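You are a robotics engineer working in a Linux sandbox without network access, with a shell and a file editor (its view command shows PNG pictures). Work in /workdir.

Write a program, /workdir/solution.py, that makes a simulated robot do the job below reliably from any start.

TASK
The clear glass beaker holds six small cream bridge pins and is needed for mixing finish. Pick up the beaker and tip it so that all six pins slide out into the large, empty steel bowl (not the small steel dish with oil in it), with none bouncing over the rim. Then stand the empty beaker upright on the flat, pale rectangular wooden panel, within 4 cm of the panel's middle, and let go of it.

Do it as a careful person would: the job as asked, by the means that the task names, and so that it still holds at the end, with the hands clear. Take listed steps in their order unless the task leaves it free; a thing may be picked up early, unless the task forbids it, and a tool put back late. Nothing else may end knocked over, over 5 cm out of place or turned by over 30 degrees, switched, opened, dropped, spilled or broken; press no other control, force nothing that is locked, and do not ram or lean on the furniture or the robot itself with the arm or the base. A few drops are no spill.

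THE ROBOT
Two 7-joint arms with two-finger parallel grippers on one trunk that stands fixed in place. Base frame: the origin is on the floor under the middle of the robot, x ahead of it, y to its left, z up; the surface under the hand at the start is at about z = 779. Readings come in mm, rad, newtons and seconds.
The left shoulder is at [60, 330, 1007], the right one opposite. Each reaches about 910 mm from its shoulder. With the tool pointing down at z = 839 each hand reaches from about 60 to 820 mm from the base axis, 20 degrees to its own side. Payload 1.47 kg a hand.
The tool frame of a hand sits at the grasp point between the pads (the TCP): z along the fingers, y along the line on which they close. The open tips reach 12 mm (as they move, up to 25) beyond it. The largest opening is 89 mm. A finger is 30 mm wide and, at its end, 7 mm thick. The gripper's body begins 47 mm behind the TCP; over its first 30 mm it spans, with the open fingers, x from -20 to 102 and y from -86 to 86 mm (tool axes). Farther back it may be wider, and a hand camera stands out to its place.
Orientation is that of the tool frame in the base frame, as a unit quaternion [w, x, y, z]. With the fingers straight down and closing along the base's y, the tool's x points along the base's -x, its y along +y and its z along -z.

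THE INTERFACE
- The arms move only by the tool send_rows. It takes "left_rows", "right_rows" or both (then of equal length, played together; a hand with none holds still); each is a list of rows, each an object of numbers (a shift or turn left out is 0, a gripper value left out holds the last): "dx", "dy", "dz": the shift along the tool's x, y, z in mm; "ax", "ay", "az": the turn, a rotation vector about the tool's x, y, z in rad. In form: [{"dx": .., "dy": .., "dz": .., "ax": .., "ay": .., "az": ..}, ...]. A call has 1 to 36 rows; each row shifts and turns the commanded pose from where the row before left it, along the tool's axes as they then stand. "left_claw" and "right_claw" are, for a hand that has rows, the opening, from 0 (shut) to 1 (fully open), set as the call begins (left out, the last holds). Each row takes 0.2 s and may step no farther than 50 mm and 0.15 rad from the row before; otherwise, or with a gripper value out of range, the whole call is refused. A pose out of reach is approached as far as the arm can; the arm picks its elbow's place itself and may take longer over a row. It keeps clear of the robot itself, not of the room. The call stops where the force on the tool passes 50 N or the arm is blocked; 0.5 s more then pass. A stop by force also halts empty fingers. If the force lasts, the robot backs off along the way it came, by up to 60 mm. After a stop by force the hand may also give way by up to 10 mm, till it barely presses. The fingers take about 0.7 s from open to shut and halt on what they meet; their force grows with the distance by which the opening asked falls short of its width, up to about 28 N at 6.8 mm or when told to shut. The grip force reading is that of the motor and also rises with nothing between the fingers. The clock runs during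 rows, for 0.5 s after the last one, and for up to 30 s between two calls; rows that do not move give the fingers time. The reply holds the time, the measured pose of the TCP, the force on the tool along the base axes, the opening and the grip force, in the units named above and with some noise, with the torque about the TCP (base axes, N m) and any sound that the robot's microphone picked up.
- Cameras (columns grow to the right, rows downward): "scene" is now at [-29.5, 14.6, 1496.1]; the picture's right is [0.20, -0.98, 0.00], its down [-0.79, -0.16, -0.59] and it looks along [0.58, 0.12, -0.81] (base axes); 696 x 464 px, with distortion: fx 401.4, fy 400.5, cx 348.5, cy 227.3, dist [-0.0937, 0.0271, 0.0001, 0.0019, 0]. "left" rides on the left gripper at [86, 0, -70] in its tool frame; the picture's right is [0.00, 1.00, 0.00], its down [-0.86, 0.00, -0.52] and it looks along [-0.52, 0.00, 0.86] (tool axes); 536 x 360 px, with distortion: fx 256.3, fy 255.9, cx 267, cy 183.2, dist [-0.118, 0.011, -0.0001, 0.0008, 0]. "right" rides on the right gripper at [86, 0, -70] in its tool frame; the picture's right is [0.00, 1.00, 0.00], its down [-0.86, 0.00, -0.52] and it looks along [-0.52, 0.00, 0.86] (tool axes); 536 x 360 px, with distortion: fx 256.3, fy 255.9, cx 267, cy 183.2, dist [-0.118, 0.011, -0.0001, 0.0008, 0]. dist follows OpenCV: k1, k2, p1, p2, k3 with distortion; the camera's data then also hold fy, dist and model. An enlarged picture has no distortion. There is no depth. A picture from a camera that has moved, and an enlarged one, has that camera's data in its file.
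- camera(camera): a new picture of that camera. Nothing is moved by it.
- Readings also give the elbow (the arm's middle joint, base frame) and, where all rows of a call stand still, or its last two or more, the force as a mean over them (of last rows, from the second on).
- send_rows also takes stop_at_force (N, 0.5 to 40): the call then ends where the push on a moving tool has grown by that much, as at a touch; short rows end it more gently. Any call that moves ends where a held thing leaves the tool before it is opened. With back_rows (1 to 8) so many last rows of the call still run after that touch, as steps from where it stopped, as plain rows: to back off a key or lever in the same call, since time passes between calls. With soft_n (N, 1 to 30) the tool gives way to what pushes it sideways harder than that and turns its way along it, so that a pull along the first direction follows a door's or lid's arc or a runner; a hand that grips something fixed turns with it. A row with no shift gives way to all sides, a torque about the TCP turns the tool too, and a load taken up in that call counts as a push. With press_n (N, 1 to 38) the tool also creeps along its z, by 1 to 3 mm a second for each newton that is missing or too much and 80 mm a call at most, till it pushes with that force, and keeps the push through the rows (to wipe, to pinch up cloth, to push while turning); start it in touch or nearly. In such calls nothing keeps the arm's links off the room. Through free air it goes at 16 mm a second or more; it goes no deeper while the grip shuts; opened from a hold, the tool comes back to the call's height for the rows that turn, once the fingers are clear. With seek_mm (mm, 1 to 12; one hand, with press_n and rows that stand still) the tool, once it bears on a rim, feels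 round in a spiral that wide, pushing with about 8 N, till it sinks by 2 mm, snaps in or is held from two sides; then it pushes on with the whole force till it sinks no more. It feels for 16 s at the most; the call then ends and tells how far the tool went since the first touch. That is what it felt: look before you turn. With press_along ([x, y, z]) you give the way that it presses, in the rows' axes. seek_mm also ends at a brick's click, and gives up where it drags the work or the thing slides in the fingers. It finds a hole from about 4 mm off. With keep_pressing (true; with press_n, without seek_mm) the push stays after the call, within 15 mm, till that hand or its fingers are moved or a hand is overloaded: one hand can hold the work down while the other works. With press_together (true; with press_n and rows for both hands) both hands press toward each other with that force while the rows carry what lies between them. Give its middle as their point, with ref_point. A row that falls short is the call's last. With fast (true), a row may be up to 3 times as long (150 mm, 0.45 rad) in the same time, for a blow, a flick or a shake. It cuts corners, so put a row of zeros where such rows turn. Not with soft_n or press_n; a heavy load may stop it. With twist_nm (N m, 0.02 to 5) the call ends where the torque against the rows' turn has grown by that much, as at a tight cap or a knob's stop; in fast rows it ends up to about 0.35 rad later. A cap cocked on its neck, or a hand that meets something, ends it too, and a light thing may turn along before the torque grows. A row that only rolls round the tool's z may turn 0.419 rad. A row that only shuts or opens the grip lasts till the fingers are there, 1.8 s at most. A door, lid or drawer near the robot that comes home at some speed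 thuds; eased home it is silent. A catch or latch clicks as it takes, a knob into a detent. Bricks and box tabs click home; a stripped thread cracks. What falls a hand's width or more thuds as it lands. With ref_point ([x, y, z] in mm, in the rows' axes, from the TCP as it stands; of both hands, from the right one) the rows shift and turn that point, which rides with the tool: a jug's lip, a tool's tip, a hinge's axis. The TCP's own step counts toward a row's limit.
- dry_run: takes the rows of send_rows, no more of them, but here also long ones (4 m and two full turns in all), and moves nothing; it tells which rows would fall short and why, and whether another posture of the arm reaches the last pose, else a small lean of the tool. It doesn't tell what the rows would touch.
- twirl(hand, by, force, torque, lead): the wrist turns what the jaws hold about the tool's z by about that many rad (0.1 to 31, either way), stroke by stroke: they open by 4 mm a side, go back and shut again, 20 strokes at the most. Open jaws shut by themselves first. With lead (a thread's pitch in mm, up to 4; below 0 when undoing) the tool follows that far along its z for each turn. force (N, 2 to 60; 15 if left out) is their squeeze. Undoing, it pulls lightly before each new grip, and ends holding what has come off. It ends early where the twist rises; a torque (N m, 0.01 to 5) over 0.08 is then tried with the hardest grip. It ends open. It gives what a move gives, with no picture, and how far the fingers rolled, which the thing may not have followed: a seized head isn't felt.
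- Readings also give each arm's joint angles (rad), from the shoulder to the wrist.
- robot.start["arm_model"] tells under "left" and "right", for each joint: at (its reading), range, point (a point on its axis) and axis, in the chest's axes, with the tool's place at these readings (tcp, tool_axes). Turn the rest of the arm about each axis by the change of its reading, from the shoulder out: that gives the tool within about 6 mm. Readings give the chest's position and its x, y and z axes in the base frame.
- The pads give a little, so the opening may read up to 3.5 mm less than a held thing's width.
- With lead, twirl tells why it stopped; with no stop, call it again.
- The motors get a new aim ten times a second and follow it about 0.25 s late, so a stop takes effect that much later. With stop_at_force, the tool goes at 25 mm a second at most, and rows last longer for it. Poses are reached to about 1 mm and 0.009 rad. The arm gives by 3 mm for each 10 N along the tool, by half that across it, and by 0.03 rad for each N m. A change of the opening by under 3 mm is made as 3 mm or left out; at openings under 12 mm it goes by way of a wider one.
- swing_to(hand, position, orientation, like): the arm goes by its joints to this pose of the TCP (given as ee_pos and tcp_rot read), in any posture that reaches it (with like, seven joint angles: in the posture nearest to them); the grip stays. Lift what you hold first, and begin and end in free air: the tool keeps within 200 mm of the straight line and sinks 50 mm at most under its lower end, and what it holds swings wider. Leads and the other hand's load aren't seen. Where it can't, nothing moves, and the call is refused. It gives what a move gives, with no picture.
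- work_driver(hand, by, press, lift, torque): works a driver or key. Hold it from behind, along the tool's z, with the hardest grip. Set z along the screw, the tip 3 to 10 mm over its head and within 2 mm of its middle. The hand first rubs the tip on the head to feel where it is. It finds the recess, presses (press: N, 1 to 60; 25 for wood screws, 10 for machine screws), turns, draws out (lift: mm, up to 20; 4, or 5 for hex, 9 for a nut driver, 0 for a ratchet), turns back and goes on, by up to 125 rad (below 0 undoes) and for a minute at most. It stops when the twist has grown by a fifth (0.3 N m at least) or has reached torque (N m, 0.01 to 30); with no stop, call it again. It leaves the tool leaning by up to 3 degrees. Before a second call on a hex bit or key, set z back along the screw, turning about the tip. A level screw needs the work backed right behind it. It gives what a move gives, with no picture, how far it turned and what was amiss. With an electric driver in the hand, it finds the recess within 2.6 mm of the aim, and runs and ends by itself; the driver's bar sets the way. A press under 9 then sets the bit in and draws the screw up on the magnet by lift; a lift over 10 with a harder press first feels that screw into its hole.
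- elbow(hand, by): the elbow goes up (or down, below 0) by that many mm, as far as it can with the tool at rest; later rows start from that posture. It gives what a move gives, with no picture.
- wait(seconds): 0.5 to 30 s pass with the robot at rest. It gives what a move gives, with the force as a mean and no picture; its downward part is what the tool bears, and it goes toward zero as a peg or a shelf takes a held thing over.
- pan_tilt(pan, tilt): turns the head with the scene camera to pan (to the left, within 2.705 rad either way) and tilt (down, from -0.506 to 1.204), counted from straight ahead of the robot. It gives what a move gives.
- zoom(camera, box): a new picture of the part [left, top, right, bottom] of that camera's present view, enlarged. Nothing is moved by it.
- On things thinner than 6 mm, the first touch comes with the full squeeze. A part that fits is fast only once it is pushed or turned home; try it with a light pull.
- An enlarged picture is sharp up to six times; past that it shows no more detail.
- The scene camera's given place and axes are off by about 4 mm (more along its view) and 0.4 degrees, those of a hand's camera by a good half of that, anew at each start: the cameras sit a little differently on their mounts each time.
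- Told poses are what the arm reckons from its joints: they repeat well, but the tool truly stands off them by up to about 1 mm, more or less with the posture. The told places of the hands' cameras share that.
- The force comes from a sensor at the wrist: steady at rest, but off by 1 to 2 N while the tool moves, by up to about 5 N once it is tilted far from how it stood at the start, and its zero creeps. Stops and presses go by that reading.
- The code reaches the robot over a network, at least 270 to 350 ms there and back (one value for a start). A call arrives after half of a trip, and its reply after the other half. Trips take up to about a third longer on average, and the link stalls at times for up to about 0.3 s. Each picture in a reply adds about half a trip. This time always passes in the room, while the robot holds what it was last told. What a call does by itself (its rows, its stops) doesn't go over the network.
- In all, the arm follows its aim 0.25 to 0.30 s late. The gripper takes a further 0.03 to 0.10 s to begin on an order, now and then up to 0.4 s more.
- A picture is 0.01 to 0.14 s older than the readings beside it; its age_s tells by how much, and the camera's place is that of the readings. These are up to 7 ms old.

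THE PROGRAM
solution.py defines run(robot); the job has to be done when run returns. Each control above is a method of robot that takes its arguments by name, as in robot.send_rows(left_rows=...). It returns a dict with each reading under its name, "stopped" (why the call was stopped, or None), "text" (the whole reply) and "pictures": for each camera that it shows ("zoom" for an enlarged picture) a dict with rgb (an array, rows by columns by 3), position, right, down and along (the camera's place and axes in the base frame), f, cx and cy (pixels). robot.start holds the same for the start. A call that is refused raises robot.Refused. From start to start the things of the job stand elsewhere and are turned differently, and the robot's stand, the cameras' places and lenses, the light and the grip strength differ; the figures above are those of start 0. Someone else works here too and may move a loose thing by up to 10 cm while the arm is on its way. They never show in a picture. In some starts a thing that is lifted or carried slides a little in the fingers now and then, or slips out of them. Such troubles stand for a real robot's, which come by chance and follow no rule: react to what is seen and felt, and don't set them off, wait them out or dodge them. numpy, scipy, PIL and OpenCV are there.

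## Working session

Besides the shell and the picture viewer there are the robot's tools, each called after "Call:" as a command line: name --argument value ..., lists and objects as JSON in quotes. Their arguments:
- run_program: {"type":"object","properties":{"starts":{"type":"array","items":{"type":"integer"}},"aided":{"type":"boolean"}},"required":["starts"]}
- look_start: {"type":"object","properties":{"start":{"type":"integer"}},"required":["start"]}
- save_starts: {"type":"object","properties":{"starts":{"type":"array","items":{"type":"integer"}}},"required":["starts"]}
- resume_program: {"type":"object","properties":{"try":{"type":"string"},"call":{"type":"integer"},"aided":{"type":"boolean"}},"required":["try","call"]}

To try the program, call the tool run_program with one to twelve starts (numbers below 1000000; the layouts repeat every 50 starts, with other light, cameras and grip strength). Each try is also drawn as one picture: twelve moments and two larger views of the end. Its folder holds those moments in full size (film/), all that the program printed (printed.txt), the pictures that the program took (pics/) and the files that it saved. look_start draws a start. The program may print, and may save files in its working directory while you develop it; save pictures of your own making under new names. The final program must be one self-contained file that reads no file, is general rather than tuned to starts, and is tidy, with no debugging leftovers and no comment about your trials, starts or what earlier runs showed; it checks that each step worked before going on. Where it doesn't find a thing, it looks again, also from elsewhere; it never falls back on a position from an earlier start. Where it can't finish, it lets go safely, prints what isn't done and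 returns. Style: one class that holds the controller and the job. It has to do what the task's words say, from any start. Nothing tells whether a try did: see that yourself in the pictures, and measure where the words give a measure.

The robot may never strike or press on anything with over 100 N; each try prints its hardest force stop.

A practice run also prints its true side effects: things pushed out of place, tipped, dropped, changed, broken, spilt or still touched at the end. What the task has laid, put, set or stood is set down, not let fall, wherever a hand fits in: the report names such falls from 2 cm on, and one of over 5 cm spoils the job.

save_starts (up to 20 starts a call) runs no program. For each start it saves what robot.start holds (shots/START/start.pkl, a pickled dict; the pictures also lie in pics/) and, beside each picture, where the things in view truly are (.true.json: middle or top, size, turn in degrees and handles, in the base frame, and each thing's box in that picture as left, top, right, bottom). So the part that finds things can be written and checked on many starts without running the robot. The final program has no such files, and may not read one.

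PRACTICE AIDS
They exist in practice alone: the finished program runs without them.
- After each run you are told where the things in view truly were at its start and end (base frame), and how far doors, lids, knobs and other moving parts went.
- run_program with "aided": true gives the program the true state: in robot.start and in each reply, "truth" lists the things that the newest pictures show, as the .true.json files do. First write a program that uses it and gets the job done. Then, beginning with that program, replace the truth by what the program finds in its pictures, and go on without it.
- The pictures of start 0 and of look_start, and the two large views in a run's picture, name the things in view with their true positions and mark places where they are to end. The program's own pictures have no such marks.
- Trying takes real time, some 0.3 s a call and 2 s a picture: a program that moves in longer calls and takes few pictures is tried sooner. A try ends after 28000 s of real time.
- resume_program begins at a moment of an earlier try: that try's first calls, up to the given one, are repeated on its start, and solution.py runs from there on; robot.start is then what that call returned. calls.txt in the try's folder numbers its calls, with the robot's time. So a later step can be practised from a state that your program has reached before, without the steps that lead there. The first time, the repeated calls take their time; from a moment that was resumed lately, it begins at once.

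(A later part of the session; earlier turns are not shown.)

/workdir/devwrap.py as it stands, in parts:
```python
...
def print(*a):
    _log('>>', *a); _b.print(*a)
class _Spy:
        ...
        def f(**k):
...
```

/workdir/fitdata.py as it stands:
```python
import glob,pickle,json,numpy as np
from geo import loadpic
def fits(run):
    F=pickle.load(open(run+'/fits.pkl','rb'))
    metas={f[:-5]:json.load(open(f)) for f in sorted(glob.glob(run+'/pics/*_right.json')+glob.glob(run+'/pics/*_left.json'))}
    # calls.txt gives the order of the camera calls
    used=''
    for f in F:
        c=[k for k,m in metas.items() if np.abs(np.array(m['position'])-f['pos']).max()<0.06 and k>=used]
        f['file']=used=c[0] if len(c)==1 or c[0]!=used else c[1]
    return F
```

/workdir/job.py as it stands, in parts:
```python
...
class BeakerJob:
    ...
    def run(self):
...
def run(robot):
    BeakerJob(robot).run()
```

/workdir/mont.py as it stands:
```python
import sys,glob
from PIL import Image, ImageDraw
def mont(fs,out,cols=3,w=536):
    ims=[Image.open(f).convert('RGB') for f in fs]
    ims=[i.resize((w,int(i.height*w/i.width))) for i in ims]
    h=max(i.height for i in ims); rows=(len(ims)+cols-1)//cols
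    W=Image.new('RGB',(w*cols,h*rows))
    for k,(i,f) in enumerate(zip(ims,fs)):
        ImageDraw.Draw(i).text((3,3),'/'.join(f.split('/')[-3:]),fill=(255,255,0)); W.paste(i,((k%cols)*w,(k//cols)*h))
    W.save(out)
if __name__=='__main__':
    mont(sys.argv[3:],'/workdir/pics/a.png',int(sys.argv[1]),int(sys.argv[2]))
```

Call:
run_program --starts '[13,14,15,16,17,18,19,20,22,23,27,31]' --aided true

```text
start 13: the program ran to its end; ended at 108 s after 54 calls; force stops 0; side effects: none; picture: runs/009_start13/film.png
truly, at the start (base frame, mm): mixing beaker middle [545.0, 22.0, 827.0], turned -90.0 degrees; steel parts dish middle [685.0, -290.0, 800.0], turned -143.0 degrees; spruce panel middle [463.0, 167.0, 785.0], turned -164.0 degrees
truly, at the end (base frame, mm): mixing beaker middle [462.0, 170.0, 839.0], turned -86.0 degrees; steel parts dish middle [685.0, -290.0, 800.0], turned -143.0 degrees; spruce panel middle [463.0, 167.0, 785.0], turned -164.0 degrees; spare rosewood fretboard middle [685.0, 110.0, 783.0], turned -90.0 degrees; bone saddle blank middle [723.0, -10.0, 781.0], turned -90.0 degrees; bone saddle blank middle [736.0, -13.0, 781.0], turned -90.0 degrees; bone saddle blank middle [750.0, -16.0, 781.0], turned -90.0 degrees; oil dish middle [815.0, 0.0, 791.0], turned -90.0 degrees
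truly, parts that move: bench scale tare button slides from 0 (shut) to 2 (open) mm: -0 at the start, -0 to -0 on the way, -0 at the end; vice jaw slides from 0 (shut) to 80 (open) mm: -0 at the start, -0 to -0 on the way, -0 at the end; vice screw bar turns from 0 (shut) to 200 (open) degrees: -0 at the start, -0 to -0 on the way, -0 at the end; second right small parts cabinet drawer slides from 0 (shut) to 125 (open) mm: 0 at the start, 0 to 0 on the way, 0 at the end; top right small parts cabinet drawer slides from 0 (shut) to 125 (open) mm: 0 at the start, 0 to 0 on the way, 0 at the end
Done: the pins lie in the bowl and the beaker stands on the panel.

start 14: the program ran to its end; ended at 102 s after 54 calls; force stops 0; side effects: none; picture: runs/009_start14/film.png
truly, at the start (base frame, mm): mixing beaker middle [545.0, -28.0, 827.0], turned -90.0 degrees; steel parts dish middle [732.0, -255.0, 800.0], turned -96.0 degrees; spruce panel middle [534.0, 171.0, 785.0], turned -106.0 degrees
truly, at the end (base frame, mm): mixing beaker middle [535.0, 173.0, 839.0], turned -95.0 degrees; steel parts dish middle [732.0, -255.0, 800.0], turned -96.0 degrees; spruce panel middle [534.0, 171.0, 785.0], turned -106.0 degrees; spare rosewood fretboard middle [685.0, 60.0, 783.0], turned -90.0 degrees; bone saddle blank middle [723.0, -60.0, 781.0], turned -90.0 degrees; bone saddle blank middle [736.0, -63.0, 781.0], turned -90.0 degrees; bone saddle blank middle [750.0, -66.0, 781.0], turned -90.0 degrees; oil dish middle [815.0, -50.0, 791.0], turned -90.0 degrees; felt oiling pad middle [890.0, -40.0, 805.0], turned -90.0 degrees
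truly, parts that move: bench scale tare button slides from 0 (shut) to 2 (open) mm: -0 at the start, -0 to -0 on the way, -0 at the end; vice jaw slides from 0 (shut) to 80 (open) mm: -0 at the start, -0 to -0 on the way, -0 at the end; vice screw bar turns from 0 (shut) to 200 (open) degrees: -0 at the start, -0 to -0 on the way, -0 at the end; top third small parts cabinet drawer slides from 0 (shut) to 125 (open) mm: 0 at the start, 0 to 0 on the way, 0 at the end; third right small parts cabinet drawer slides from 0 (shut) to 125 (open) mm: 0 at the start, 0 to 0 on the way, 0 at the end; second right small parts cabinet drawer slides from 0 (shut) to 125 (open) mm: 0 at the start, 0 to 0 on the way, 0 at the end; top right small parts cabinet drawer slides from 0 (shut) to 125 (open) mm: 0 at the start, 0 to 0 on the way, 0 at the end
Done: the pins lie in the bowl and the beaker stands on the panel.

start 15: the program ran to its end; ended at 105 s after 54 calls; force stops 0; side effects: none; picture: runs/009_start15/film.png
truly, at the start (base frame, mm): mixing beaker middle [495.0, 22.0, 827.0], turned -90.0 degrees; steel parts dish middle [702.0, -240.0, 800.0], turned -43.0 degrees; spruce panel middle [511.0, 209.0, 785.0], turned 100.0 degrees
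truly, at the end (base frame, mm): mixing beaker middle [512.0, 211.0, 839.0], turned -108.0 degrees; steel parts dish middle [702.0, -240.0, 800.0], turned -43.0 degrees; spruce panel middle [511.0, 209.0, 785.0], turned 100.0 degrees; spare rosewood fretboard middle [635.0, 110.0, 783.0], turned -90.0 degrees; bone saddle blank middle [673.0, -10.0, 781.0], turned -90.0 degrees; bone saddle blank middle [686.0, -13.0, 781.0], turned -90.0 degrees; bone saddle blank middle [700.0, -16.0, 781.0], turned -90.0 degrees; oil dish middle [765.0, 0.0, 791.0], turned -90.0 degrees; felt oiling pad middle [840.0, 10.0, 805.0], turned -90.0 degrees; saddle screw bag middle [928.0, -24.0, 1024.0], turned -90.0 degrees; felt waxing pad middle [860.0, 290.0, 805.0], turned -90.0 degrees; pot nut bag middle [927.0, -24.0, 950.0], turned -90.0 degrees
truly, parts that move: bench scale tare button slides from 0 (shut) to 2 (open) mm: -0 at the start, -0 to -0 on the way, -0 at the end; vice jaw slides from 0 (shut) to 80 (open) mm: -0 at the start, -0 to -0 on the way, -0 at the end; vice screw bar turns from 0 (shut) to 200 (open) degrees: -0 at the start, -0 to -0 on the way, -0 at the end; top right small parts cabinet drawer slides from 0 (shut) to 125 (open) mm: 0 at the start, 0 to 0 on the way, 0 at the end; second right small parts cabinet drawer slides from 0 (shut) to 125 (open) mm: 0 at the start, 0 to 0 on the way, 0 at the end; spare tuning machine key turns from 0 (shut) to 360 (open) degrees: 0 at the start, 0 to 0 on the way, 0 at the end
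   !! slid #24 [ 5.5  0.  -2.1] -6 deg
   !! slid #32 [ 1.2 -0.   1.5] -0 deg
Done: the pins lie in the bowl and the beaker stands on the panel.

start 16: the program ran to its end; ended at 106 s after 54 calls; force stops 0; side effects: none; picture: runs/009_start16/film.png
truly, at the start (base frame, mm): mixing beaker middle [495.0, 22.0, 827.0], turned -90.0 degrees; steel parts dish middle [674.0, -275.0, 800.0], turned 54.0 degrees; spruce panel middle [429.0, 196.0, 785.0], turned 77.0 degrees; spare rosewood fretboard middle [635.0, 110.0, 783.0], turned -90.0 degrees
truly, at the end (base frame, mm): mixing beaker middle [428.0, 205.0, 839.0], turned -93.0 degrees; steel parts dish middle [674.0, -275.0, 800.0], turned 54.0 degrees; spruce panel middle [429.0, 196.0, 785.0], turned 77.0 degrees; spare rosewood fretboard middle [635.0, 110.0, 783.0], turned -90.0 degrees; bone saddle blank middle [673.0, -10.0, 781.0], turned -90.0 degrees; bone saddle blank middle [686.0, -13.0, 781.0], turned -90.0 degrees; bone saddle blank middle [700.0, -16.0, 781.0], turned -90.0 degrees; oil dish middle [765.0, 0.0, 791.0], turned -90.0 degrees
truly, parts that move: vice jaw slides from 0 (shut) to 80 (open) mm: -0 at the start, -0 to -0 on the way, -0 at the end; vice screw bar turns from 0 (shut) to 200 (open) degrees: -0 at the start, -0 to -0 on the way, -0 at the end; second right small parts cabinet drawer slides from 0 (shut) to 125 (open) mm: 0 at the start, 0 to 0 on the way, 0 at the end; top right small parts cabinet drawer slides from 0 (shut) to 125 (open) mm: 0 at the start, 0 to 0 on the way, 0 at the end; third right small parts cabinet drawer slides from 0 (shut) to 125 (open) mm: 0 at the start, 0 to 0 on the way, 0 at the end
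Done: the pins lie in the bowl and the beaker stands on the panel.

start 17: the program ran to its end; ended at 104 s after 55 calls; force stops 0; side effects: none; picture: runs/009_start17/film.png
truly, at the start (base frame, mm): mixing beaker middle [495.0, 22.0, 827.0], turned -90.0 degrees; steel parts dish middle [676.0, -225.0, 800.0], turned 22.0 degrees; spruce panel middle [458.0, 394.0, 785.0], turned -26.0 degrees; spare rosewood fretboard middle [635.0, 110.0, 783.0], turned -90.0 degrees
truly, at the end (base frame, mm): mixing beaker middle [452.0, 389.0, 839.0], turned -98.0 degrees; steel parts dish middle [676.0, -225.0, 800.0], turned 22.0 degrees; spruce panel middle [458.0, 394.0, 785.0], turned -26.0 degrees; spare rosewood fretboard middle [635.0, 110.0, 783.0], turned -90.0 degrees; polishing cloth middle [753.0, 428.0, 782.0], its own corners [[660.0, 525.0, 784.0], [654.0, 341.0, 782.0], [840.0, 334.0, 783.0], [845.0, 518.0, 782.0]], 100% lying open; black jack wire middle [651.0, 609.0, 802.0]; output jack middle [670.0, 600.0, 801.0], turned -80.0 degrees; white jack wire middle [689.0, 591.0, 802.0]; jack soldering jig middle [670.0, 600.0, 789.0], turned -80.0 degrees
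truly, parts that move: bench scale tare button slides from 0 (shut) to 2 (open) mm: -0 at the start, -0 to -0 on the way, -0 at the end; vice jaw slides from 0 (shut) to 80 (open) mm: -0 at the start, -0 to -0 on the way, -0 at the end; vice screw bar turns from 0 (shut) to 200 (open) degrees: -0 at the start, -0 to -0 on the way, -0 at the end; second right small parts cabinet drawer slides from 0 (shut) to 125 (open) mm: 0 at the start, 0 to 0 on the way, 0 at the end; top right small parts cabinet drawer slides from 0 (shut) to 125 (open) mm: 0 at the start, 0 to 0 on the way, 0 at the end; third right small parts cabinet drawer slides from 0 (shut) to 125 (open) mm: 0 at the start, 0 to 0 on the way, 0 at the end; third third small parts cabinet drawer slides from 0 (shut) to 125 (open) mm: 0 at the start, 0 to 0 on the way, 0 at the end; bottom right small parts cabinet drawer slides from 0 (shut) to 125 (open) mm: 0 at the start, 0 to 0 on the way, 0 at the end
Done: the pins lie in the bowl and the beaker stands on the panel.

start 18: the program ran to its end; ended at 101 s after 54 calls; force stops 0; side effects: none; picture: runs/009_start18/film.png
truly, at the start (base frame, mm): mixing beaker middle [495.0, -28.0, 827.0], turned -90.0 degrees; steel parts dish middle [654.0, -285.0, 800.0], turned -105.0 degrees; spruce panel middle [491.0, 144.0, 785.0], turned 76.0 degrees
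truly, at the end (base frame, mm): mixing beaker middle [494.0, 137.0, 839.0], turned -87.0 degrees; steel parts dish middle [654.0, -285.0, 800.0], turned -105.0 degrees; bridge pin middle [615.0, -266.0, 796.0], turned -80.0 degrees; bridge pin middle [650.0, -251.0, 796.0], turned -66.0 degrees; bridge pin middle [639.0, -252.0, 800.0], turned 63.0 degrees; bridge pin middle [632.0, -272.0, 796.0], turned -47.0 degrees; spruce panel middle [491.0, 144.0, 785.0], turned 76.0 degrees; spare rosewood fretboard middle [635.0, 60.0, 783.0], turned -90.0 degrees; bone saddle blank middle [673.0, -60.0, 781.0], turned -90.0 degrees; bone saddle blank middle [686.0, -63.0, 781.0], turned -90.0 degrees; bone saddle blank middle [700.0, -66.0, 781.0], turned -90.0 degrees; oil dish middle [765.0, -50.0, 791.0], turned -90.0 degrees; felt oiling pad middle [840.0, -40.0, 805.0], turned -90.0 degrees; saddle screw bag middle [928.0, -74.0, 1024.0], turned -90.0 degrees
truly, parts that move: bench scale tare button slides from 0 (shut) to 2 (open) mm: -0 at the start, -0 to -0 on the way, -0 at the end; vice jaw slides from 0 (shut) to 80 (open) mm: -0 at the start, -0 to -0 on the way, -0 at the end; vice screw bar turns from 0 (shut) to 200 (open) degrees: -0 at the start, -0 to -0 on the way, -0 at the end; second right small parts cabinet drawer slides from 0 (shut) to 125 (open) mm: 0 at the start, 0 to 0 on the way, 0 at the end; top right small parts cabinet drawer slides from 0 (shut) to 125 (open) mm: 0 at the start, 0 to 0 on the way, 0 at the end
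Done: the pins lie in the bowl and the beaker stands on the panel.

start 19: the program ran to its end; ended at 110 s after 55 calls; force stops 0; side effects: none; picture: runs/009_start19/film.png
truly, at the start (base frame, mm): mixing beaker middle [495.0, 22.0, 827.0], turned -90.0 degrees; steel parts dish middle [753.0, -224.0, 800.0], turned 28.0 degrees; spruce panel middle [445.0, 356.0, 785.0], turned -25.0 degrees
truly, at the end (base frame, mm): mixing beaker middle [450.0, 366.0, 839.0], turned -105.0 degrees; steel parts dish middle [753.0, -224.0, 800.0], turned 28.0 degrees; spruce panel middle [445.0, 356.0, 785.0], turned -25.0 degrees; spare rosewood fretboard middle [635.0, 110.0, 783.0], turned -90.0 degrees; polishing cloth middle [753.0, 428.0, 782.0], its own corners [[660.0, 525.0, 784.0], [654.0, 340.0, 782.0], [840.0, 334.0, 783.0], [846.0, 518.0, 782.0]], 100% lying open; bone saddle blank middle [673.0, -10.0, 781.0], turned -90.0 degrees; black jack wire middle [651.0, 609.0, 802.0]; output jack middle [670.0, 600.0, 801.0], turned -80.0 degrees; bone saddle blank middle [686.0, -13.0, 781.0], turned -90.0 degrees; white jack wire middle [689.0, 591.0, 802.0]
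truly, parts that move: bench scale tare button slides from 0 (shut) to 2 (open) mm: -0 at the start, -0 to -0 on the way, -0 at the end; vice jaw slides from 0 (shut) to 80 (open) mm: -0 at the start, -0 to -0 on the way, -0 at the end; second right small parts cabinet drawer slides from 0 (shut) to 125 (open) mm: 0 at the start, 0 to 0 on the way, 0 at the end; top right small parts cabinet drawer slides from 0 (shut) to 125 (open) mm: 0 at the start, 0 to 0 on the way, 0 at the end; third right small parts cabinet drawer slides from 0 (shut) to 125 (open) mm: 0 at the start, 0 to 0 on the way, 0 at the end; vice screw bar turns from 0 (shut) to 200 (open) degrees: -0 at the start, -0 to -0 on the way, -0 at the end; third third small parts cabinet drawer slides from 0 (shut) to 125 (open) mm: 0 at the start, 0 to 0 on the way, 0 at the end; bottom right small parts cabinet drawer slides from 0 (shut) to 125 (open) mm: 0 at the start, 0 to 0 on the way, 0 at the end
   !! slid #36 [ 3.2  0.  -1.3] -8 deg
Done: the pins lie in the bowl and the beaker stands on the panel.

start 20: the program ran to its end; ended at 102 s after 55 calls; force stops 0; side effects: none; picture: runs/009_start20/film.png
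truly, at the start (base frame, mm): mixing beaker middle [545.0, 22.0, 827.0], turned -90.0 degrees; steel parts dish middle [759.0, -294.0, 800.0], turned 158.0 degrees; spruce panel middle [480.0, 220.0, 785.0], turned 156.0 degrees
truly, at the end (base frame, mm): mixing beaker middle [477.0, 217.0, 839.0], turned -93.0 degrees; steel parts dish middle [759.0, -294.0, 800.0], turned 158.0 degrees; spruce panel middle [480.0, 220.0, 785.0], turned 156.0 degrees; spare rosewood fretboard middle [685.0, 110.0, 783.0], turned -90.0 degrees; bone saddle blank middle [723.0, -10.0, 781.0], turned -90.0 degrees; bone saddle blank middle [736.0, -13.0, 781.0], turned -90.0 degrees; bone saddle blank middle [750.0, -16.0, 781.0], turned -90.0 degrees; oil dish middle [815.0, 0.0, 791.0], turned -90.0 degrees
truly, parts that move: bench scale tare button slides from 0 (shut) to 2 (open) mm: -0 at the start, -0 to -0 on the way, -0 at the end; vice jaw slides from 0 (shut) to 80 (open) mm: -0 at the start, -0 to -0 on the way, -0 at the end; vice screw bar turns from 0 (shut) to 200 (open) degrees: -0 at the start, -0 to -0 on the way, -0 at the end; top right small parts cabinet drawer slides from 0 (shut) to 125 (open) mm: 0 at the start, 0 to 0 on the way, 0 at the end; second third small parts cabinet drawer slides from 0 (shut) to 125 (open) mm: 0 at the start, 0 to 0 on the way, 0 at the end; top third small parts cabinet drawer slides from 0 (shut) to 125 (open) mm: 0 at the start, 0 to 0 on the way, 0 at the end; third third small parts cabinet drawer slides from 0 (shut) to 125 (open) mm: 0 at the start, 0 to 0 on the way, 0 at the end; second right small parts cabinet drawer slides from 0 (shut) to 125 (open) mm: 0 at the start, 0 to 0 on the way, 0 at the end
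Done: the pins lie in the bowl and the beaker stands on the panel.

start 22: the program ran to its end; ended at 113 s after 58 calls; force stops 0; side effects: none; picture: runs/009_start22/film.png
truly, at the start (base frame, mm): mixing beaker middle [401.0, -370.0, 827.0], turned -135.0 degrees; steel parts dish middle [364.0, -745.0, 800.0], turned 166.0 degrees; bridge pin middle [409.0, -370.0, 786.0], turned -132.0 degrees; bridge pin middle [404.0, -355.0, 786.0], turned -117.0 degrees; spruce panel middle [518.0, -236.0, 785.0], turned 85.0 degrees; cover screw bag middle [606.0, -777.0, 1022.0], turned -135.0 degrees; saddle screw bag middle [675.0, -708.0, 1024.0], turned -135.0 degrees; rod nut bag middle [537.0, -845.0, 1021.0], turned -135.0 degrees; top second small parts cabinet drawer middle [628.0, -800.0, 1027.0], slid to 0.0 (shut 0.0, open 125.0); top left small parts cabinet drawer middle [697.0, -731.0, 1027.0], slid to 0.0 (shut 0.0, open 125.0); lock washer bag middle [605.0, -776.0, 952.0], turned -135.0 degrees; top third small parts cabinet drawer middle [560.0, -868.0, 1027.0], slid to 0.0 (shut 0.0, open 125.0); pot nut bag middle [674.0, -708.0, 950.0], turned -135.0 degrees; eyelet bag middle [537.0, -846.0, 949.0], turned -135.0 degrees; odd screw bag middle [468.0, -913.0, 1024.0], turned -135.0 degrees; bone saddle blank middle [504.0, -518.0, 781.0], turned -135.0 degrees
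truly, at the end (base frame, mm): mixing beaker middle [512.0, -237.0, 839.0], turned -153.0 degrees; steel parts dish middle [364.0, -745.0, 800.0], turned 166.0 degrees; spruce panel middle [518.0, -236.0, 785.0], turned 85.0 degrees; spare rosewood fretboard middle [562.0, -406.0, 783.0], turned -135.0 degrees; bone saddle blank middle [504.0, -518.0, 781.0], turned -135.0 degrees; bone saddle blank middle [512.0, -530.0, 781.0], turned -135.0 degrees; bone saddle blank middle [519.0, -542.0, 781.0], turned -135.0 degrees; oil dish middle [576.0, -576.0, 791.0], turned -135.0 degrees; bench scale tare button middle [689.0, -575.0, 798.0], slid to -0.0 (shut 0.0, open 2.0); felt oiling pad middle [637.0, -622.0, 805.0], turned -135.0 degrees; saddle screw bag middle [675.0, -708.0, 1024.0], turned -135.0 degrees; pot nut bag middle [674.0, -708.0, 950.0], turned -135.0 degrees; felt waxing pad middle [849.0, -438.0, 805.0], turned -135.0 degrees
truly, parts that move: top second small parts cabinet drawer slides from 0 (shut) to 125 (open) mm: 0 at the start, 0 to 0 on the way, 0 at the end; top left small parts cabinet drawer slides from 0 (shut) to 125 (open) mm: 0 at the start, 0 to 0 on the way, 0 at the end; top third small parts cabinet drawer slides from 0 (shut) to 125 (open) mm: 0 at the start, 0 to 0 on the way, 0 at the end; bench scale tare button slides from 0 (shut) to 2 (open) mm: -0 at the start, -0 to -0 on the way, -0 at the end; bottom left small parts cabinet drawer slides from 0 (shut) to 125 (open) mm: 0 at the start, 0 to 0 on the way, 0 at the end; second right small parts cabinet drawer slides from 0 (shut) to 125 (open) mm: 0 at the start, 0 to 0 on the way, 0 at the end; top right small parts cabinet drawer slides from 0 (shut) to 125 (open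) mm: 0 at the start, 0 to 0 on the way, 0 at the end; second third small parts cabinet drawer slides from 0 (shut) to 125 (open) mm: 0 at the start, 0 to 0 on the way, 0 at the end
   !! slid #27 [ -1.1  -0.  -11.2] -9 deg
Done: the pins lie in the bowl and the beaker stands on the panel.

start 23: the program ran to its end; ended at 102 s after 54 calls; force stops 0; side effects: none; picture: runs/009_start23/film.png
truly, at the start (base frame, mm): mixing beaker middle [495.0, 22.0, 827.0], turned -90.0 degrees; steel parts dish middle [611.0, -231.0, 800.0], turned 92.0 degrees; spruce panel middle [510.0, 188.0, 785.0], turned -75.0 degrees; spare rosewood fretboard middle [635.0, 110.0, 783.0], turned -90.0 degrees
truly, at the end (base frame, mm): mixing beaker middle [511.0, 191.0, 839.0], turned -78.0 degrees; steel parts dish middle [611.0, -231.0, 800.0], turned 92.0 degrees; bridge pin middle [593.0, -183.0, 796.0], turned -175.0 degrees; spruce panel middle [510.0, 188.0, 785.0], turned -75.0 degrees; spare rosewood fretboard middle [635.0, 110.0, 783.0], turned -90.0 degrees; bone saddle blank middle [673.0, -10.0, 781.0], turned -90.0 degrees; bone saddle blank middle [686.0, -13.0, 781.0], turned -90.0 degrees; bone saddle blank middle [700.0, -16.0, 781.0], turned -90.0 degrees; oil dish middle [765.0, 0.0, 791.0], turned -90.0 degrees; bench scale tare button middle [844.0, 80.0, 798.0], slid to -0.0 (shut 0.0, open 2.0); felt oiling pad middle [840.0, 10.0, 805.0], turned -90.0 degrees; saddle screw bag middle [928.0, -24.0, 1024.0], turned -90.0 degrees; pot nut bag middle [927.0, -24.0, 950.0], turned -90.0 degrees
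truly, parts that move: bench scale tare button slides from 0 (shut) to 2 (open) mm: -0 at the start, -0 to -0 on the way, -0 at the end; vice jaw slides from 0 (shut) to 80 (open) mm: -0 at the start, -0 to -0 on the way, -0 at the end; vice screw bar turns from 0 (shut) to 200 (open) degrees: -0 at the start, -0 to -0 on the way, -0 at the end; second right small parts cabinet drawer slides from 0 (shut) to 125 (open) mm: 0 at the start, 0 to 0 on the way, 0 at the end; spare tuning machine key turns from 0 (shut) to 360 (open) degrees: 0 at the start, 0 to 0 on the way, 0 at the end; spare tuning machine key turns from 0 (shut) to 360 (open) degrees: -0 at the start, -0 to -0 on the way, -0 at the end
Done: the pins lie in the bowl and the beaker stands on the panel.

start 27: the program ran to its end; ended at 106 s after 54 calls; force stops 0; side effects: none; picture: runs/009_start27/film.png
truly, at the start (base frame, mm): mixing beaker middle [495.0, 22.0, 827.0], turned -90.0 degrees; steel parts dish middle [633.0, -314.0, 800.0], turned 0.0 degrees; spruce panel middle [449.0, 327.0, 785.0], turned 43.0 degrees
truly, at the end (base frame, mm): mixing beaker middle [455.0, 327.0, 839.0], turned -98.0 degrees; steel parts dish middle [633.0, -314.0, 800.0], turned 0.0 degrees; bridge pin middle [624.0, -302.0, 796.0], turned -94.0 degrees; spruce panel middle [449.0, 327.0, 785.0], turned 43.0 degrees; spare rosewood fretboard middle [635.0, 110.0, 783.0], turned -90.0 degrees; bone saddle blank middle [673.0, -10.0, 781.0], turned -90.0 degrees; bone saddle blank middle [686.0, -13.0, 781.0], turned -90.0 degrees; polishing cloth middle [753.0, 428.0, 782.0], its own corners [[660.0, 525.0, 784.0], [654.0, 340.0, 782.0], [840.0, 334.0, 783.0],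 [846.0, 518.0, 782.0]], 100% lying open; bone saddle blank middle [700.0, -16.0, 781.0], turned -90.0 degrees; oil dish middle [765.0, 0.0, 791.0], turned -90.0 degrees
truly, parts that move: vice jaw slides from 0 (shut) to 80 (open) mm: -0 at the start, -0 to -0 on the way, -0 at the end; vice screw bar turns from 0 (shut) to 200 (open) degrees: -0 at the start, -0 to -0 on the way, -0 at the end; third right small parts cabinet drawer slides from 0 (shut) to 125 (open) mm: 0 at the start, 0 to 0 on the way, 0 at the end; bottom right small parts cabinet drawer slides from 0 (shut) to 125 (open) mm: 0 at the start, 0 to 0 on the way, 0 at the end; third third small parts cabinet drawer slides from 0 (shut) to 125 (open) mm: 0 at the start, 0 to 0 on the way, 0 at the end; second right small parts cabinet drawer slides from 0 (shut) to 125 (open) mm: 0 at the start, 0 to 0 on the way, 0 at the end; bench scale tare button slides from 0 (shut) to 2 (open) mm: -0 at the start, -0 to -0 on the way, -0 at the end; spare tuning machine key turns from 0 (shut) to 360 (open) degrees: 0 at the start, 0 to 0 on the way, 0 at the end
Done: the pins lie in the bowl and the beaker stands on the panel.

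start 31: the program ran to its end; ended at 204 s after 119 calls; force stops 0; side effects: none; picture: runs/009_start31/film.png
truly, at the start (base frame, mm): mixing beaker middle [495.0, 72.0, 827.0], turned -90.0 degrees; steel parts dish middle [801.0, -233.0, 800.0], turned -179.0 degrees; spruce panel middle [497.0, 231.0, 785.0], turned -93.0 degrees; spare rosewood fretboard middle [635.0, 160.0, 783.0], turned -90.0 degrees
truly, at the end (base frame, mm): mixing beaker middle [499.0, 237.0, 839.0], turned -103.0 degrees; steel parts dish middle [801.0, -233.0, 800.0], turned -179.0 degrees; spruce panel middle [497.0, 231.0, 785.0], turned -93.0 degrees; spare rosewood fretboard middle [635.0, 160.0, 783.0], turned -90.0 degrees; bone saddle blank middle [673.0, 40.0, 781.0], turned -90.0 degrees; bone saddle blank middle [687.0, 37.0, 781.0], turned -90.0 degrees; bone saddle blank middle [700.0, 34.0, 781.0], turned -90.0 degrees; oil dish middle [765.0, 50.0, 791.0], turned -90.0 degrees; bench scale tare button middle [844.0, 130.0, 798.0], slid to -0.0 (shut 0.0, open 2.0); felt oiling pad middle [840.0, 60.0, 805.0], turned -90.0 degrees; saddle screw bag middle [928.0, 26.0, 1024.0], turned -90.0 degrees; pot nut bag middle [927.0, 26.0, 950.0], turned -90.0 degrees
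truly, parts that move: bench scale tare button slides from 0 (shut) to 2 (open) mm: -0 at the start, -0 to -0 on the way, -0 at the end; vice jaw slides from 0 (shut) to 80 (open) mm: -0 at the start, -0 to -0 on the way, -0 at the end; top right small parts cabinet drawer slides from 0 (shut) to 125 (open) mm: 0 at the start, 0 to 0 on the way, 0 at the end; vice screw bar turns from 0 (shut) to 200 (open) degrees: -0 at the start, -0 to -0 on the way, -0 at the end; third right small parts cabinet drawer slides from 0 (shut) to 125 (open) mm: 0 at the start, 0 to 0 on the way, 0 at the end; second right small parts cabinet drawer slides from 0 (shut) to 125 (open) mm: 0 at the start, 0 to 0 on the way, 0 at the end
   !! slid #25 [ -2.8  -0.  -48.5] -11 deg
Setback: the beaker has slid in the fingers.
   !! slid #54 [  5.7  -0.  -12.9] -2 deg
   !! slid #56 [  8.2   0.  -32.8] -5 deg
Setback: the beaker has slid in the fingers.
   !! slid #61 [ -1.5   0.  -48.4] -52 deg
Done: the pins lie in the bowl and the beaker stands on the panel.
```

```bash
cd /workdir && grep -vE "strain|match" runs/009_start31/log.txt | sed -n '11,75p' | sed -E 's/\] \[[-0-9., ]+\] F/] F/' | cut -c1-190
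```

```text
     rim #20 0.69 in hand [1.1 0.1 1.9] pitch -0.1 tilt 0.0 err (array([ 0.1, -0.3,  1.8]), 0)
#21 31s send_rows r n5 [496, 67, 832] F [0.1, -0.2, -0.3] op 67.9 26.7 ([496.0, 72.0, 827.0], 0) 
#22 33s send_rows r n3 [496, 67, 847] F [0.0, 0.0, -1.4] op 67.9 28.2 ([495.0, 72.0, 842.0], 0) 
     rim #23 0.73 in hand [ 1.  -1.   1.8] pitch -1.1 tilt 1.0 err (array([ 0.7, -0. ,  1.6]), 0)
#24 36s send_rows r n4 [497, 67, 892] F [-0.1, 0.0, -1.4] op 68.4 14.1 ([496.0, 76.0, 840.0], 10) 
     rim #25 0.65 in hand [  6.   -0.8 -47.5] pitch -10.5 tilt 10.3 err (array([-0.6,  1.4, -0.5]), 10)
>>    !! slid #25 [ -2.8  -0.  -48.5] -11 deg
>> Setback: the beaker has slid in the fingers.
     rim #26 0.64 in hand [  6.1  -0.8 -47.7] pitch -10.9 tilt 10.7 err (array([-0.6,  1.5, -0.7]), 10)
#27 42s send_rows r n3 [496, 71, 941] F [-0.3, 0.3, -1.2] op 68.4 27.9 ([496.0, 70.0, 888.0], 0) 
     rim #28 0.64 in hand [  6.3  -0.3 -48.2] pitch -11.3 tilt 1.0 err (array([-0.2,  1.3, -0.5]), 0)
#29 46s send_rows r n6 [495, 71, 894] F [0.3, 0.4, -1.0] op 68.4 28.1 ([495.0, 70.0, 841.0], 1) 
     rim #30 0.63 in hand [  6.3   0.  -47.2] pitch -10.9 tilt 0.5 err (array([-0.5,  2.1, -0.6]), 1)
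#31 51s send_rows r n16 [495, 71, 880] F [-0.3, 0.1, -0.2] op 68.4 28.2 ([495.0, 71.0, 827.0], 1) STOP stopped in row 12 (right hand): the force on the tool changed by as much as was asked; 
#32 53s send_rows r n5 [495, 71, 880] F [-0.3, 0.0, -0.3] op 88.7 0.2 ([495.0, 70.0, 827.0], 0) 
#33 56s send_rows r n7 [511, 0, 911] F [-0.2, 0.2, 0.0] op 88.7 0.1 ([495.0, 70.0, 827.0], 0) 
#34 57s send_rows r n4 [511, -1, 1021] F [-0.4, 0.3, -0.4] op 88.7 0.1 ([495.0, 70.0, 827.0], 0) 
#35 58s send_rows l n1 [310, 460, 1227] F [-0.2, -0.3, 0.2] op 88.7 0.1 ([495.0, 70.0, 827.0], 0) 
#40 62s pan_tilt r n0 [511, -1, 1021] F [-0.2, 0.1, -0.4] op 88.7 0.0 ([495.0, 70.0, 827.0], 0) 
#42 64s swing_to r n0 [515, -9, 1022] F [-0.2, -0.1, -0.5] op 88.7 0.0 ([495.0, 70.0, 827.0], 0) 
#43 65s send_rows r n3 [516, -8, 942] F [-0.4, 0.0, -0.6] op 88.7 0.0 ([495.0, 70.0, 827.0], 0) 
     rim #45 0.70 in hand [  77.2    3.5 -108.9] pitch 0.3 tilt 0.0 err (array([0.1, 0.9, 0.5]), 0)
#46 71s send_rows r n21 [513, -10, 840] F [-0.3, -0.1, -0.4] op 88.7 0.1 ([495.0, 70.0, 827.0], 0) 
     rim #47 0.75 in hand [78.4 -0.4 -5. ] pitch 0.1 tilt 0.0 err (array([0.5, 0. , 2.2]), 0)
#48 75s send_rows r n9 [504, 32, 832] F [-0.3, -0.3, -0.5] op 88.7 0.0 ([495.0, 70.0, 827.0], 0) 
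     rim #49 0.77 in hand [34.4 -0.6  3.1] pitch -0.2 tilt 0.0 err (array([ 0.7, -0.5,  2. ]), 0)
#50 78s send_rows r n7 [496, 66, 832] F [-0.2, -0.2, -0.7] op 88.7 0.0 ([495.0, 70.0, 827.0], 0) 
     rim #51 0.68 in hand [-0.6 -0.   2.3] pitch 0.2 tilt 0.0 err (array([ 0.5, -0.8,  2. ]), 0)
#52 80s send_rows r n5 [496, 66, 832] F [-0.2, -0.3, -0.4] op 67.6 27.5 ([496.0, 71.0, 827.0], 0) 
#53 82s send_rows r n3 [496, 66, 847] F [-0.3, -0.3, -0.6] op 67.9 0.2 ([495.0, 76.0, 828.0], 3) 
     rim #54 0.76 in hand [  6.2  -0.  -12.5] pitch -2.3 tilt 2.4 err (array([-0.9, -0.2,  1.4]), 2)
>>    !! slid #54 [  5.7  -0.  -12.9] -2 deg
#55 86s send_rows r n5 [498, 60, 904] F [-0.3, -0.2, -1.5] op 68.7 28.0 ([496.0, 74.0, 864.0], 2) 
     rim #56 0.76 in hand [ 10.8  -1.  -31.8] pitch -4.5 tilt 2.3 err (array([-0.3, -0.6,  2.7]), 2)
>>    !! slid #56 [  8.2   0.  -32.8] -5 deg
>> Setback: the beaker has slid in the fingers.
     rim #57 0.76 in hand [ 10.3  -1.  -31.6] pitch -4.1 tilt 2.0 err (array([-0.1, -1.1,  2.9]), 2)
#58 91s send_rows r n1 [498, 57, 925] F [-0.3, -0.3, -1.5] op 68.7 27.1 ([497.0, 70.0, 884.0], 1) 
     rim #59 0.76 in hand [ 10.5  -1.3 -31.3] pitch -4.5 tilt 0.1 err (array([-0.5, -0.7,  3. ]), 1)
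#60 94s send_rows r n6 [498, 57, 880] F [-0.2, -0.5, -1.2] op 68.4 27.9 ([496.0, 69.0, 835.0], 0) 
     rim #61 0.66 in hand [ 35.5  -0.5 -28. ] pitch -51.8 tilt 47.2 err (array([-6.9, 28.2, 10.1]), 0)
>>    !! slid #61 [ -1.5   0.  -48.4] -52 deg
#62 98s send_rows r n10 [497, 64, 880] F [-0.7, 0.9, -0.4] op 68.4 28.0 ([498.0, 63.0, 833.0], 17) STOP stopped in row 6 (right hand): the force on the tool changed by as much as was asked; 
#63 100s send_rows r n10 [498, 64, 880] F [-0.2, -0.4, 0.0] op 68.4 28.4 ([500.0, 60.0, 834.0], 21) STOP stopped in row 3 (right hand): the force on the tool changed by as much as was asked;
#64 101s send_rows r n13 [497, 66, 880] F [-0.4, -0.2, -0.1] op 68.4 27.9 ([499.0, 61.0, 835.0], 22) STOP stopped in row 3 (right hand): the force on the tool changed by as much as was asked
#65 103s send_rows r n5 [497, 66, 880] F [-0.3, -0.1, -0.3] op 88.7 0.1 ([504.0, 41.0, 827.0], 0) 
#66 106s send_rows r n7 [511, 8, 928] F [-0.2, 0.0, -0.4] op 88.7 0.1 ([504.0, 41.0, 827.0], 0) 
#67 107s send_rows r n4 [511, 8, 1023] F [-0.2, -0.1, -0.3] op 88.7 0.1 ([504.0, 41.0, 827.0], 0) 
#68 108s send_rows l n1 [310, 460, 1226] F [-0.5, -0.3, 0.0] op 88.7 0.1 ([504.0, 41.0, 827.0], 0) 
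#72 111s pan_tilt r n0 [511, 8, 1022] F [-0.2, -0.1, -0.4] op 88.7 0.0 ([504.0, 41.0, 827.0], 0) 
#74 114s swing_to r n0 [536, -33, 1022] F [-0.3, -0.1, -0.3] op 88.7 0.0 ([504.0, 41.0, 827.0], 0) 
#75 115s send_rows r n3 [536, -35, 942] F [-0.3, -0.1, -0.2] op 88.7 0.1 ([504.0, 41.0, 827.0], 0) 
     rim #77 0.67 in hand [  79.1    4.4 -109. ] pitch 0.1 tilt 0.0 err (array([-0.1,  0.8,  0.2]), 0)
#78 122s send_rows r n21 [532, -36, 841] F [-0.1, -0.2, -0.4] op 88.7 0.0 ([504.0, 41.0, 827.0], 0) 
     rim #79 0.67 in hand [78.2 -0.3 -6.8] pitch 0.1 tilt 0.0 err (array([0.7, 0.6, 2. ]), 0)
#80 125s send_rows r n9 [517, 4, 831] F [-0.5, -0.4, -0.5] op 88.7 0.0 ([504.0, 41.0, 827.0], 0) 
     rim #81 0.71 in hand [34.  -0.6  3.7] pitch -0.0 tilt 0.0 err (array([ 0.9, -0.6,  2.2]), 0)
#82 128s send_rows r n7 [506, 37, 832] F [-0.2, -0.3, -0.3] op 88.7 0.1 ([504.0, 41.0, 827.0], 0) 
     rim #83 0.63 in hand [-0.6 -0.4  2.6] pitch 0.0 tilt 0.0 err (array([ 1.3, -0.8,  2.5]), 0)
#84 131s send_rows r n5 [506, 37, 832] F [-0.3, -0.4, -0.4] op 69.3 27.9 ([505.0, 42.0, 827.0], 0) 
#85 132s send_rows r n3 [506, 37, 847] F [-0.4, -0.3, -1.5] op 69.3 28.1 ([505.0, 42.0, 841.0], 0) 
     rim #86 0.71 in hand [ 2.2 -0.5  1.3] pitch -2.3 tilt 2.3 err (array([-0.3,  1.1,  1. ]), 0)
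#87 136s send_rows r n4 [506, 37, 892] F [-0.2, -0.3, -1.6] op 69.3 27.8 ([505.0, 42.0, 887.0], 0) 
     rim #88 0.69 in hand [ 2.2 -0.5  1.1] pitch -2.3 tilt 2.2 err (array([-0.8,  1. ,  1.1]), 0)
#89 143s send_rows r n20 [756, -339, 986] F [-0.1, -0.2, -1.2] op 69.3 27.8 ([759.0, -342.0, 980.0], 54) 
```

```bash
cd /workdir && python3 - <<'EOF'
from fitdata import *
import subprocess
F=fits('runs/009_start31')
fs=[f['file']+'.png' for f in F if f['n'] in (23,25,26,28,30,54,56,57,59,61,63,65)]
print([(f['n'],f['file'][-9:]) for f in F])
subprocess.run(['python3','mont.py','4','400']+fs)
EOF
```

```text
[(14, '016_right'), (16, '019_right'), (18, '021_right'), (20, '024_right'), (23, '027_right'), (25, '030_right'), (26, '031_right'), (28, '034_right'), (30, '036_right'), (45, '053_right'), (47, '056_right'), (49, '058_right'), (51, '061_right'), (54, '064_right'), (56, '067_right'), (57, '068_right'), (59, '071_right'), (61, '073_right'), (77, '092_right'), (79, '095_right'), (81, '097_right'), (83, '099_right'), (86, '103_right'), (88, '106_right'), (90, '108_right'), (94, '113_right'), (97, '117_right'), (99, '120_right'), (101, '122_right'), (105, '127_right'), (108, '131_right'), (111, '134_right'), (116, '140_right')]
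```

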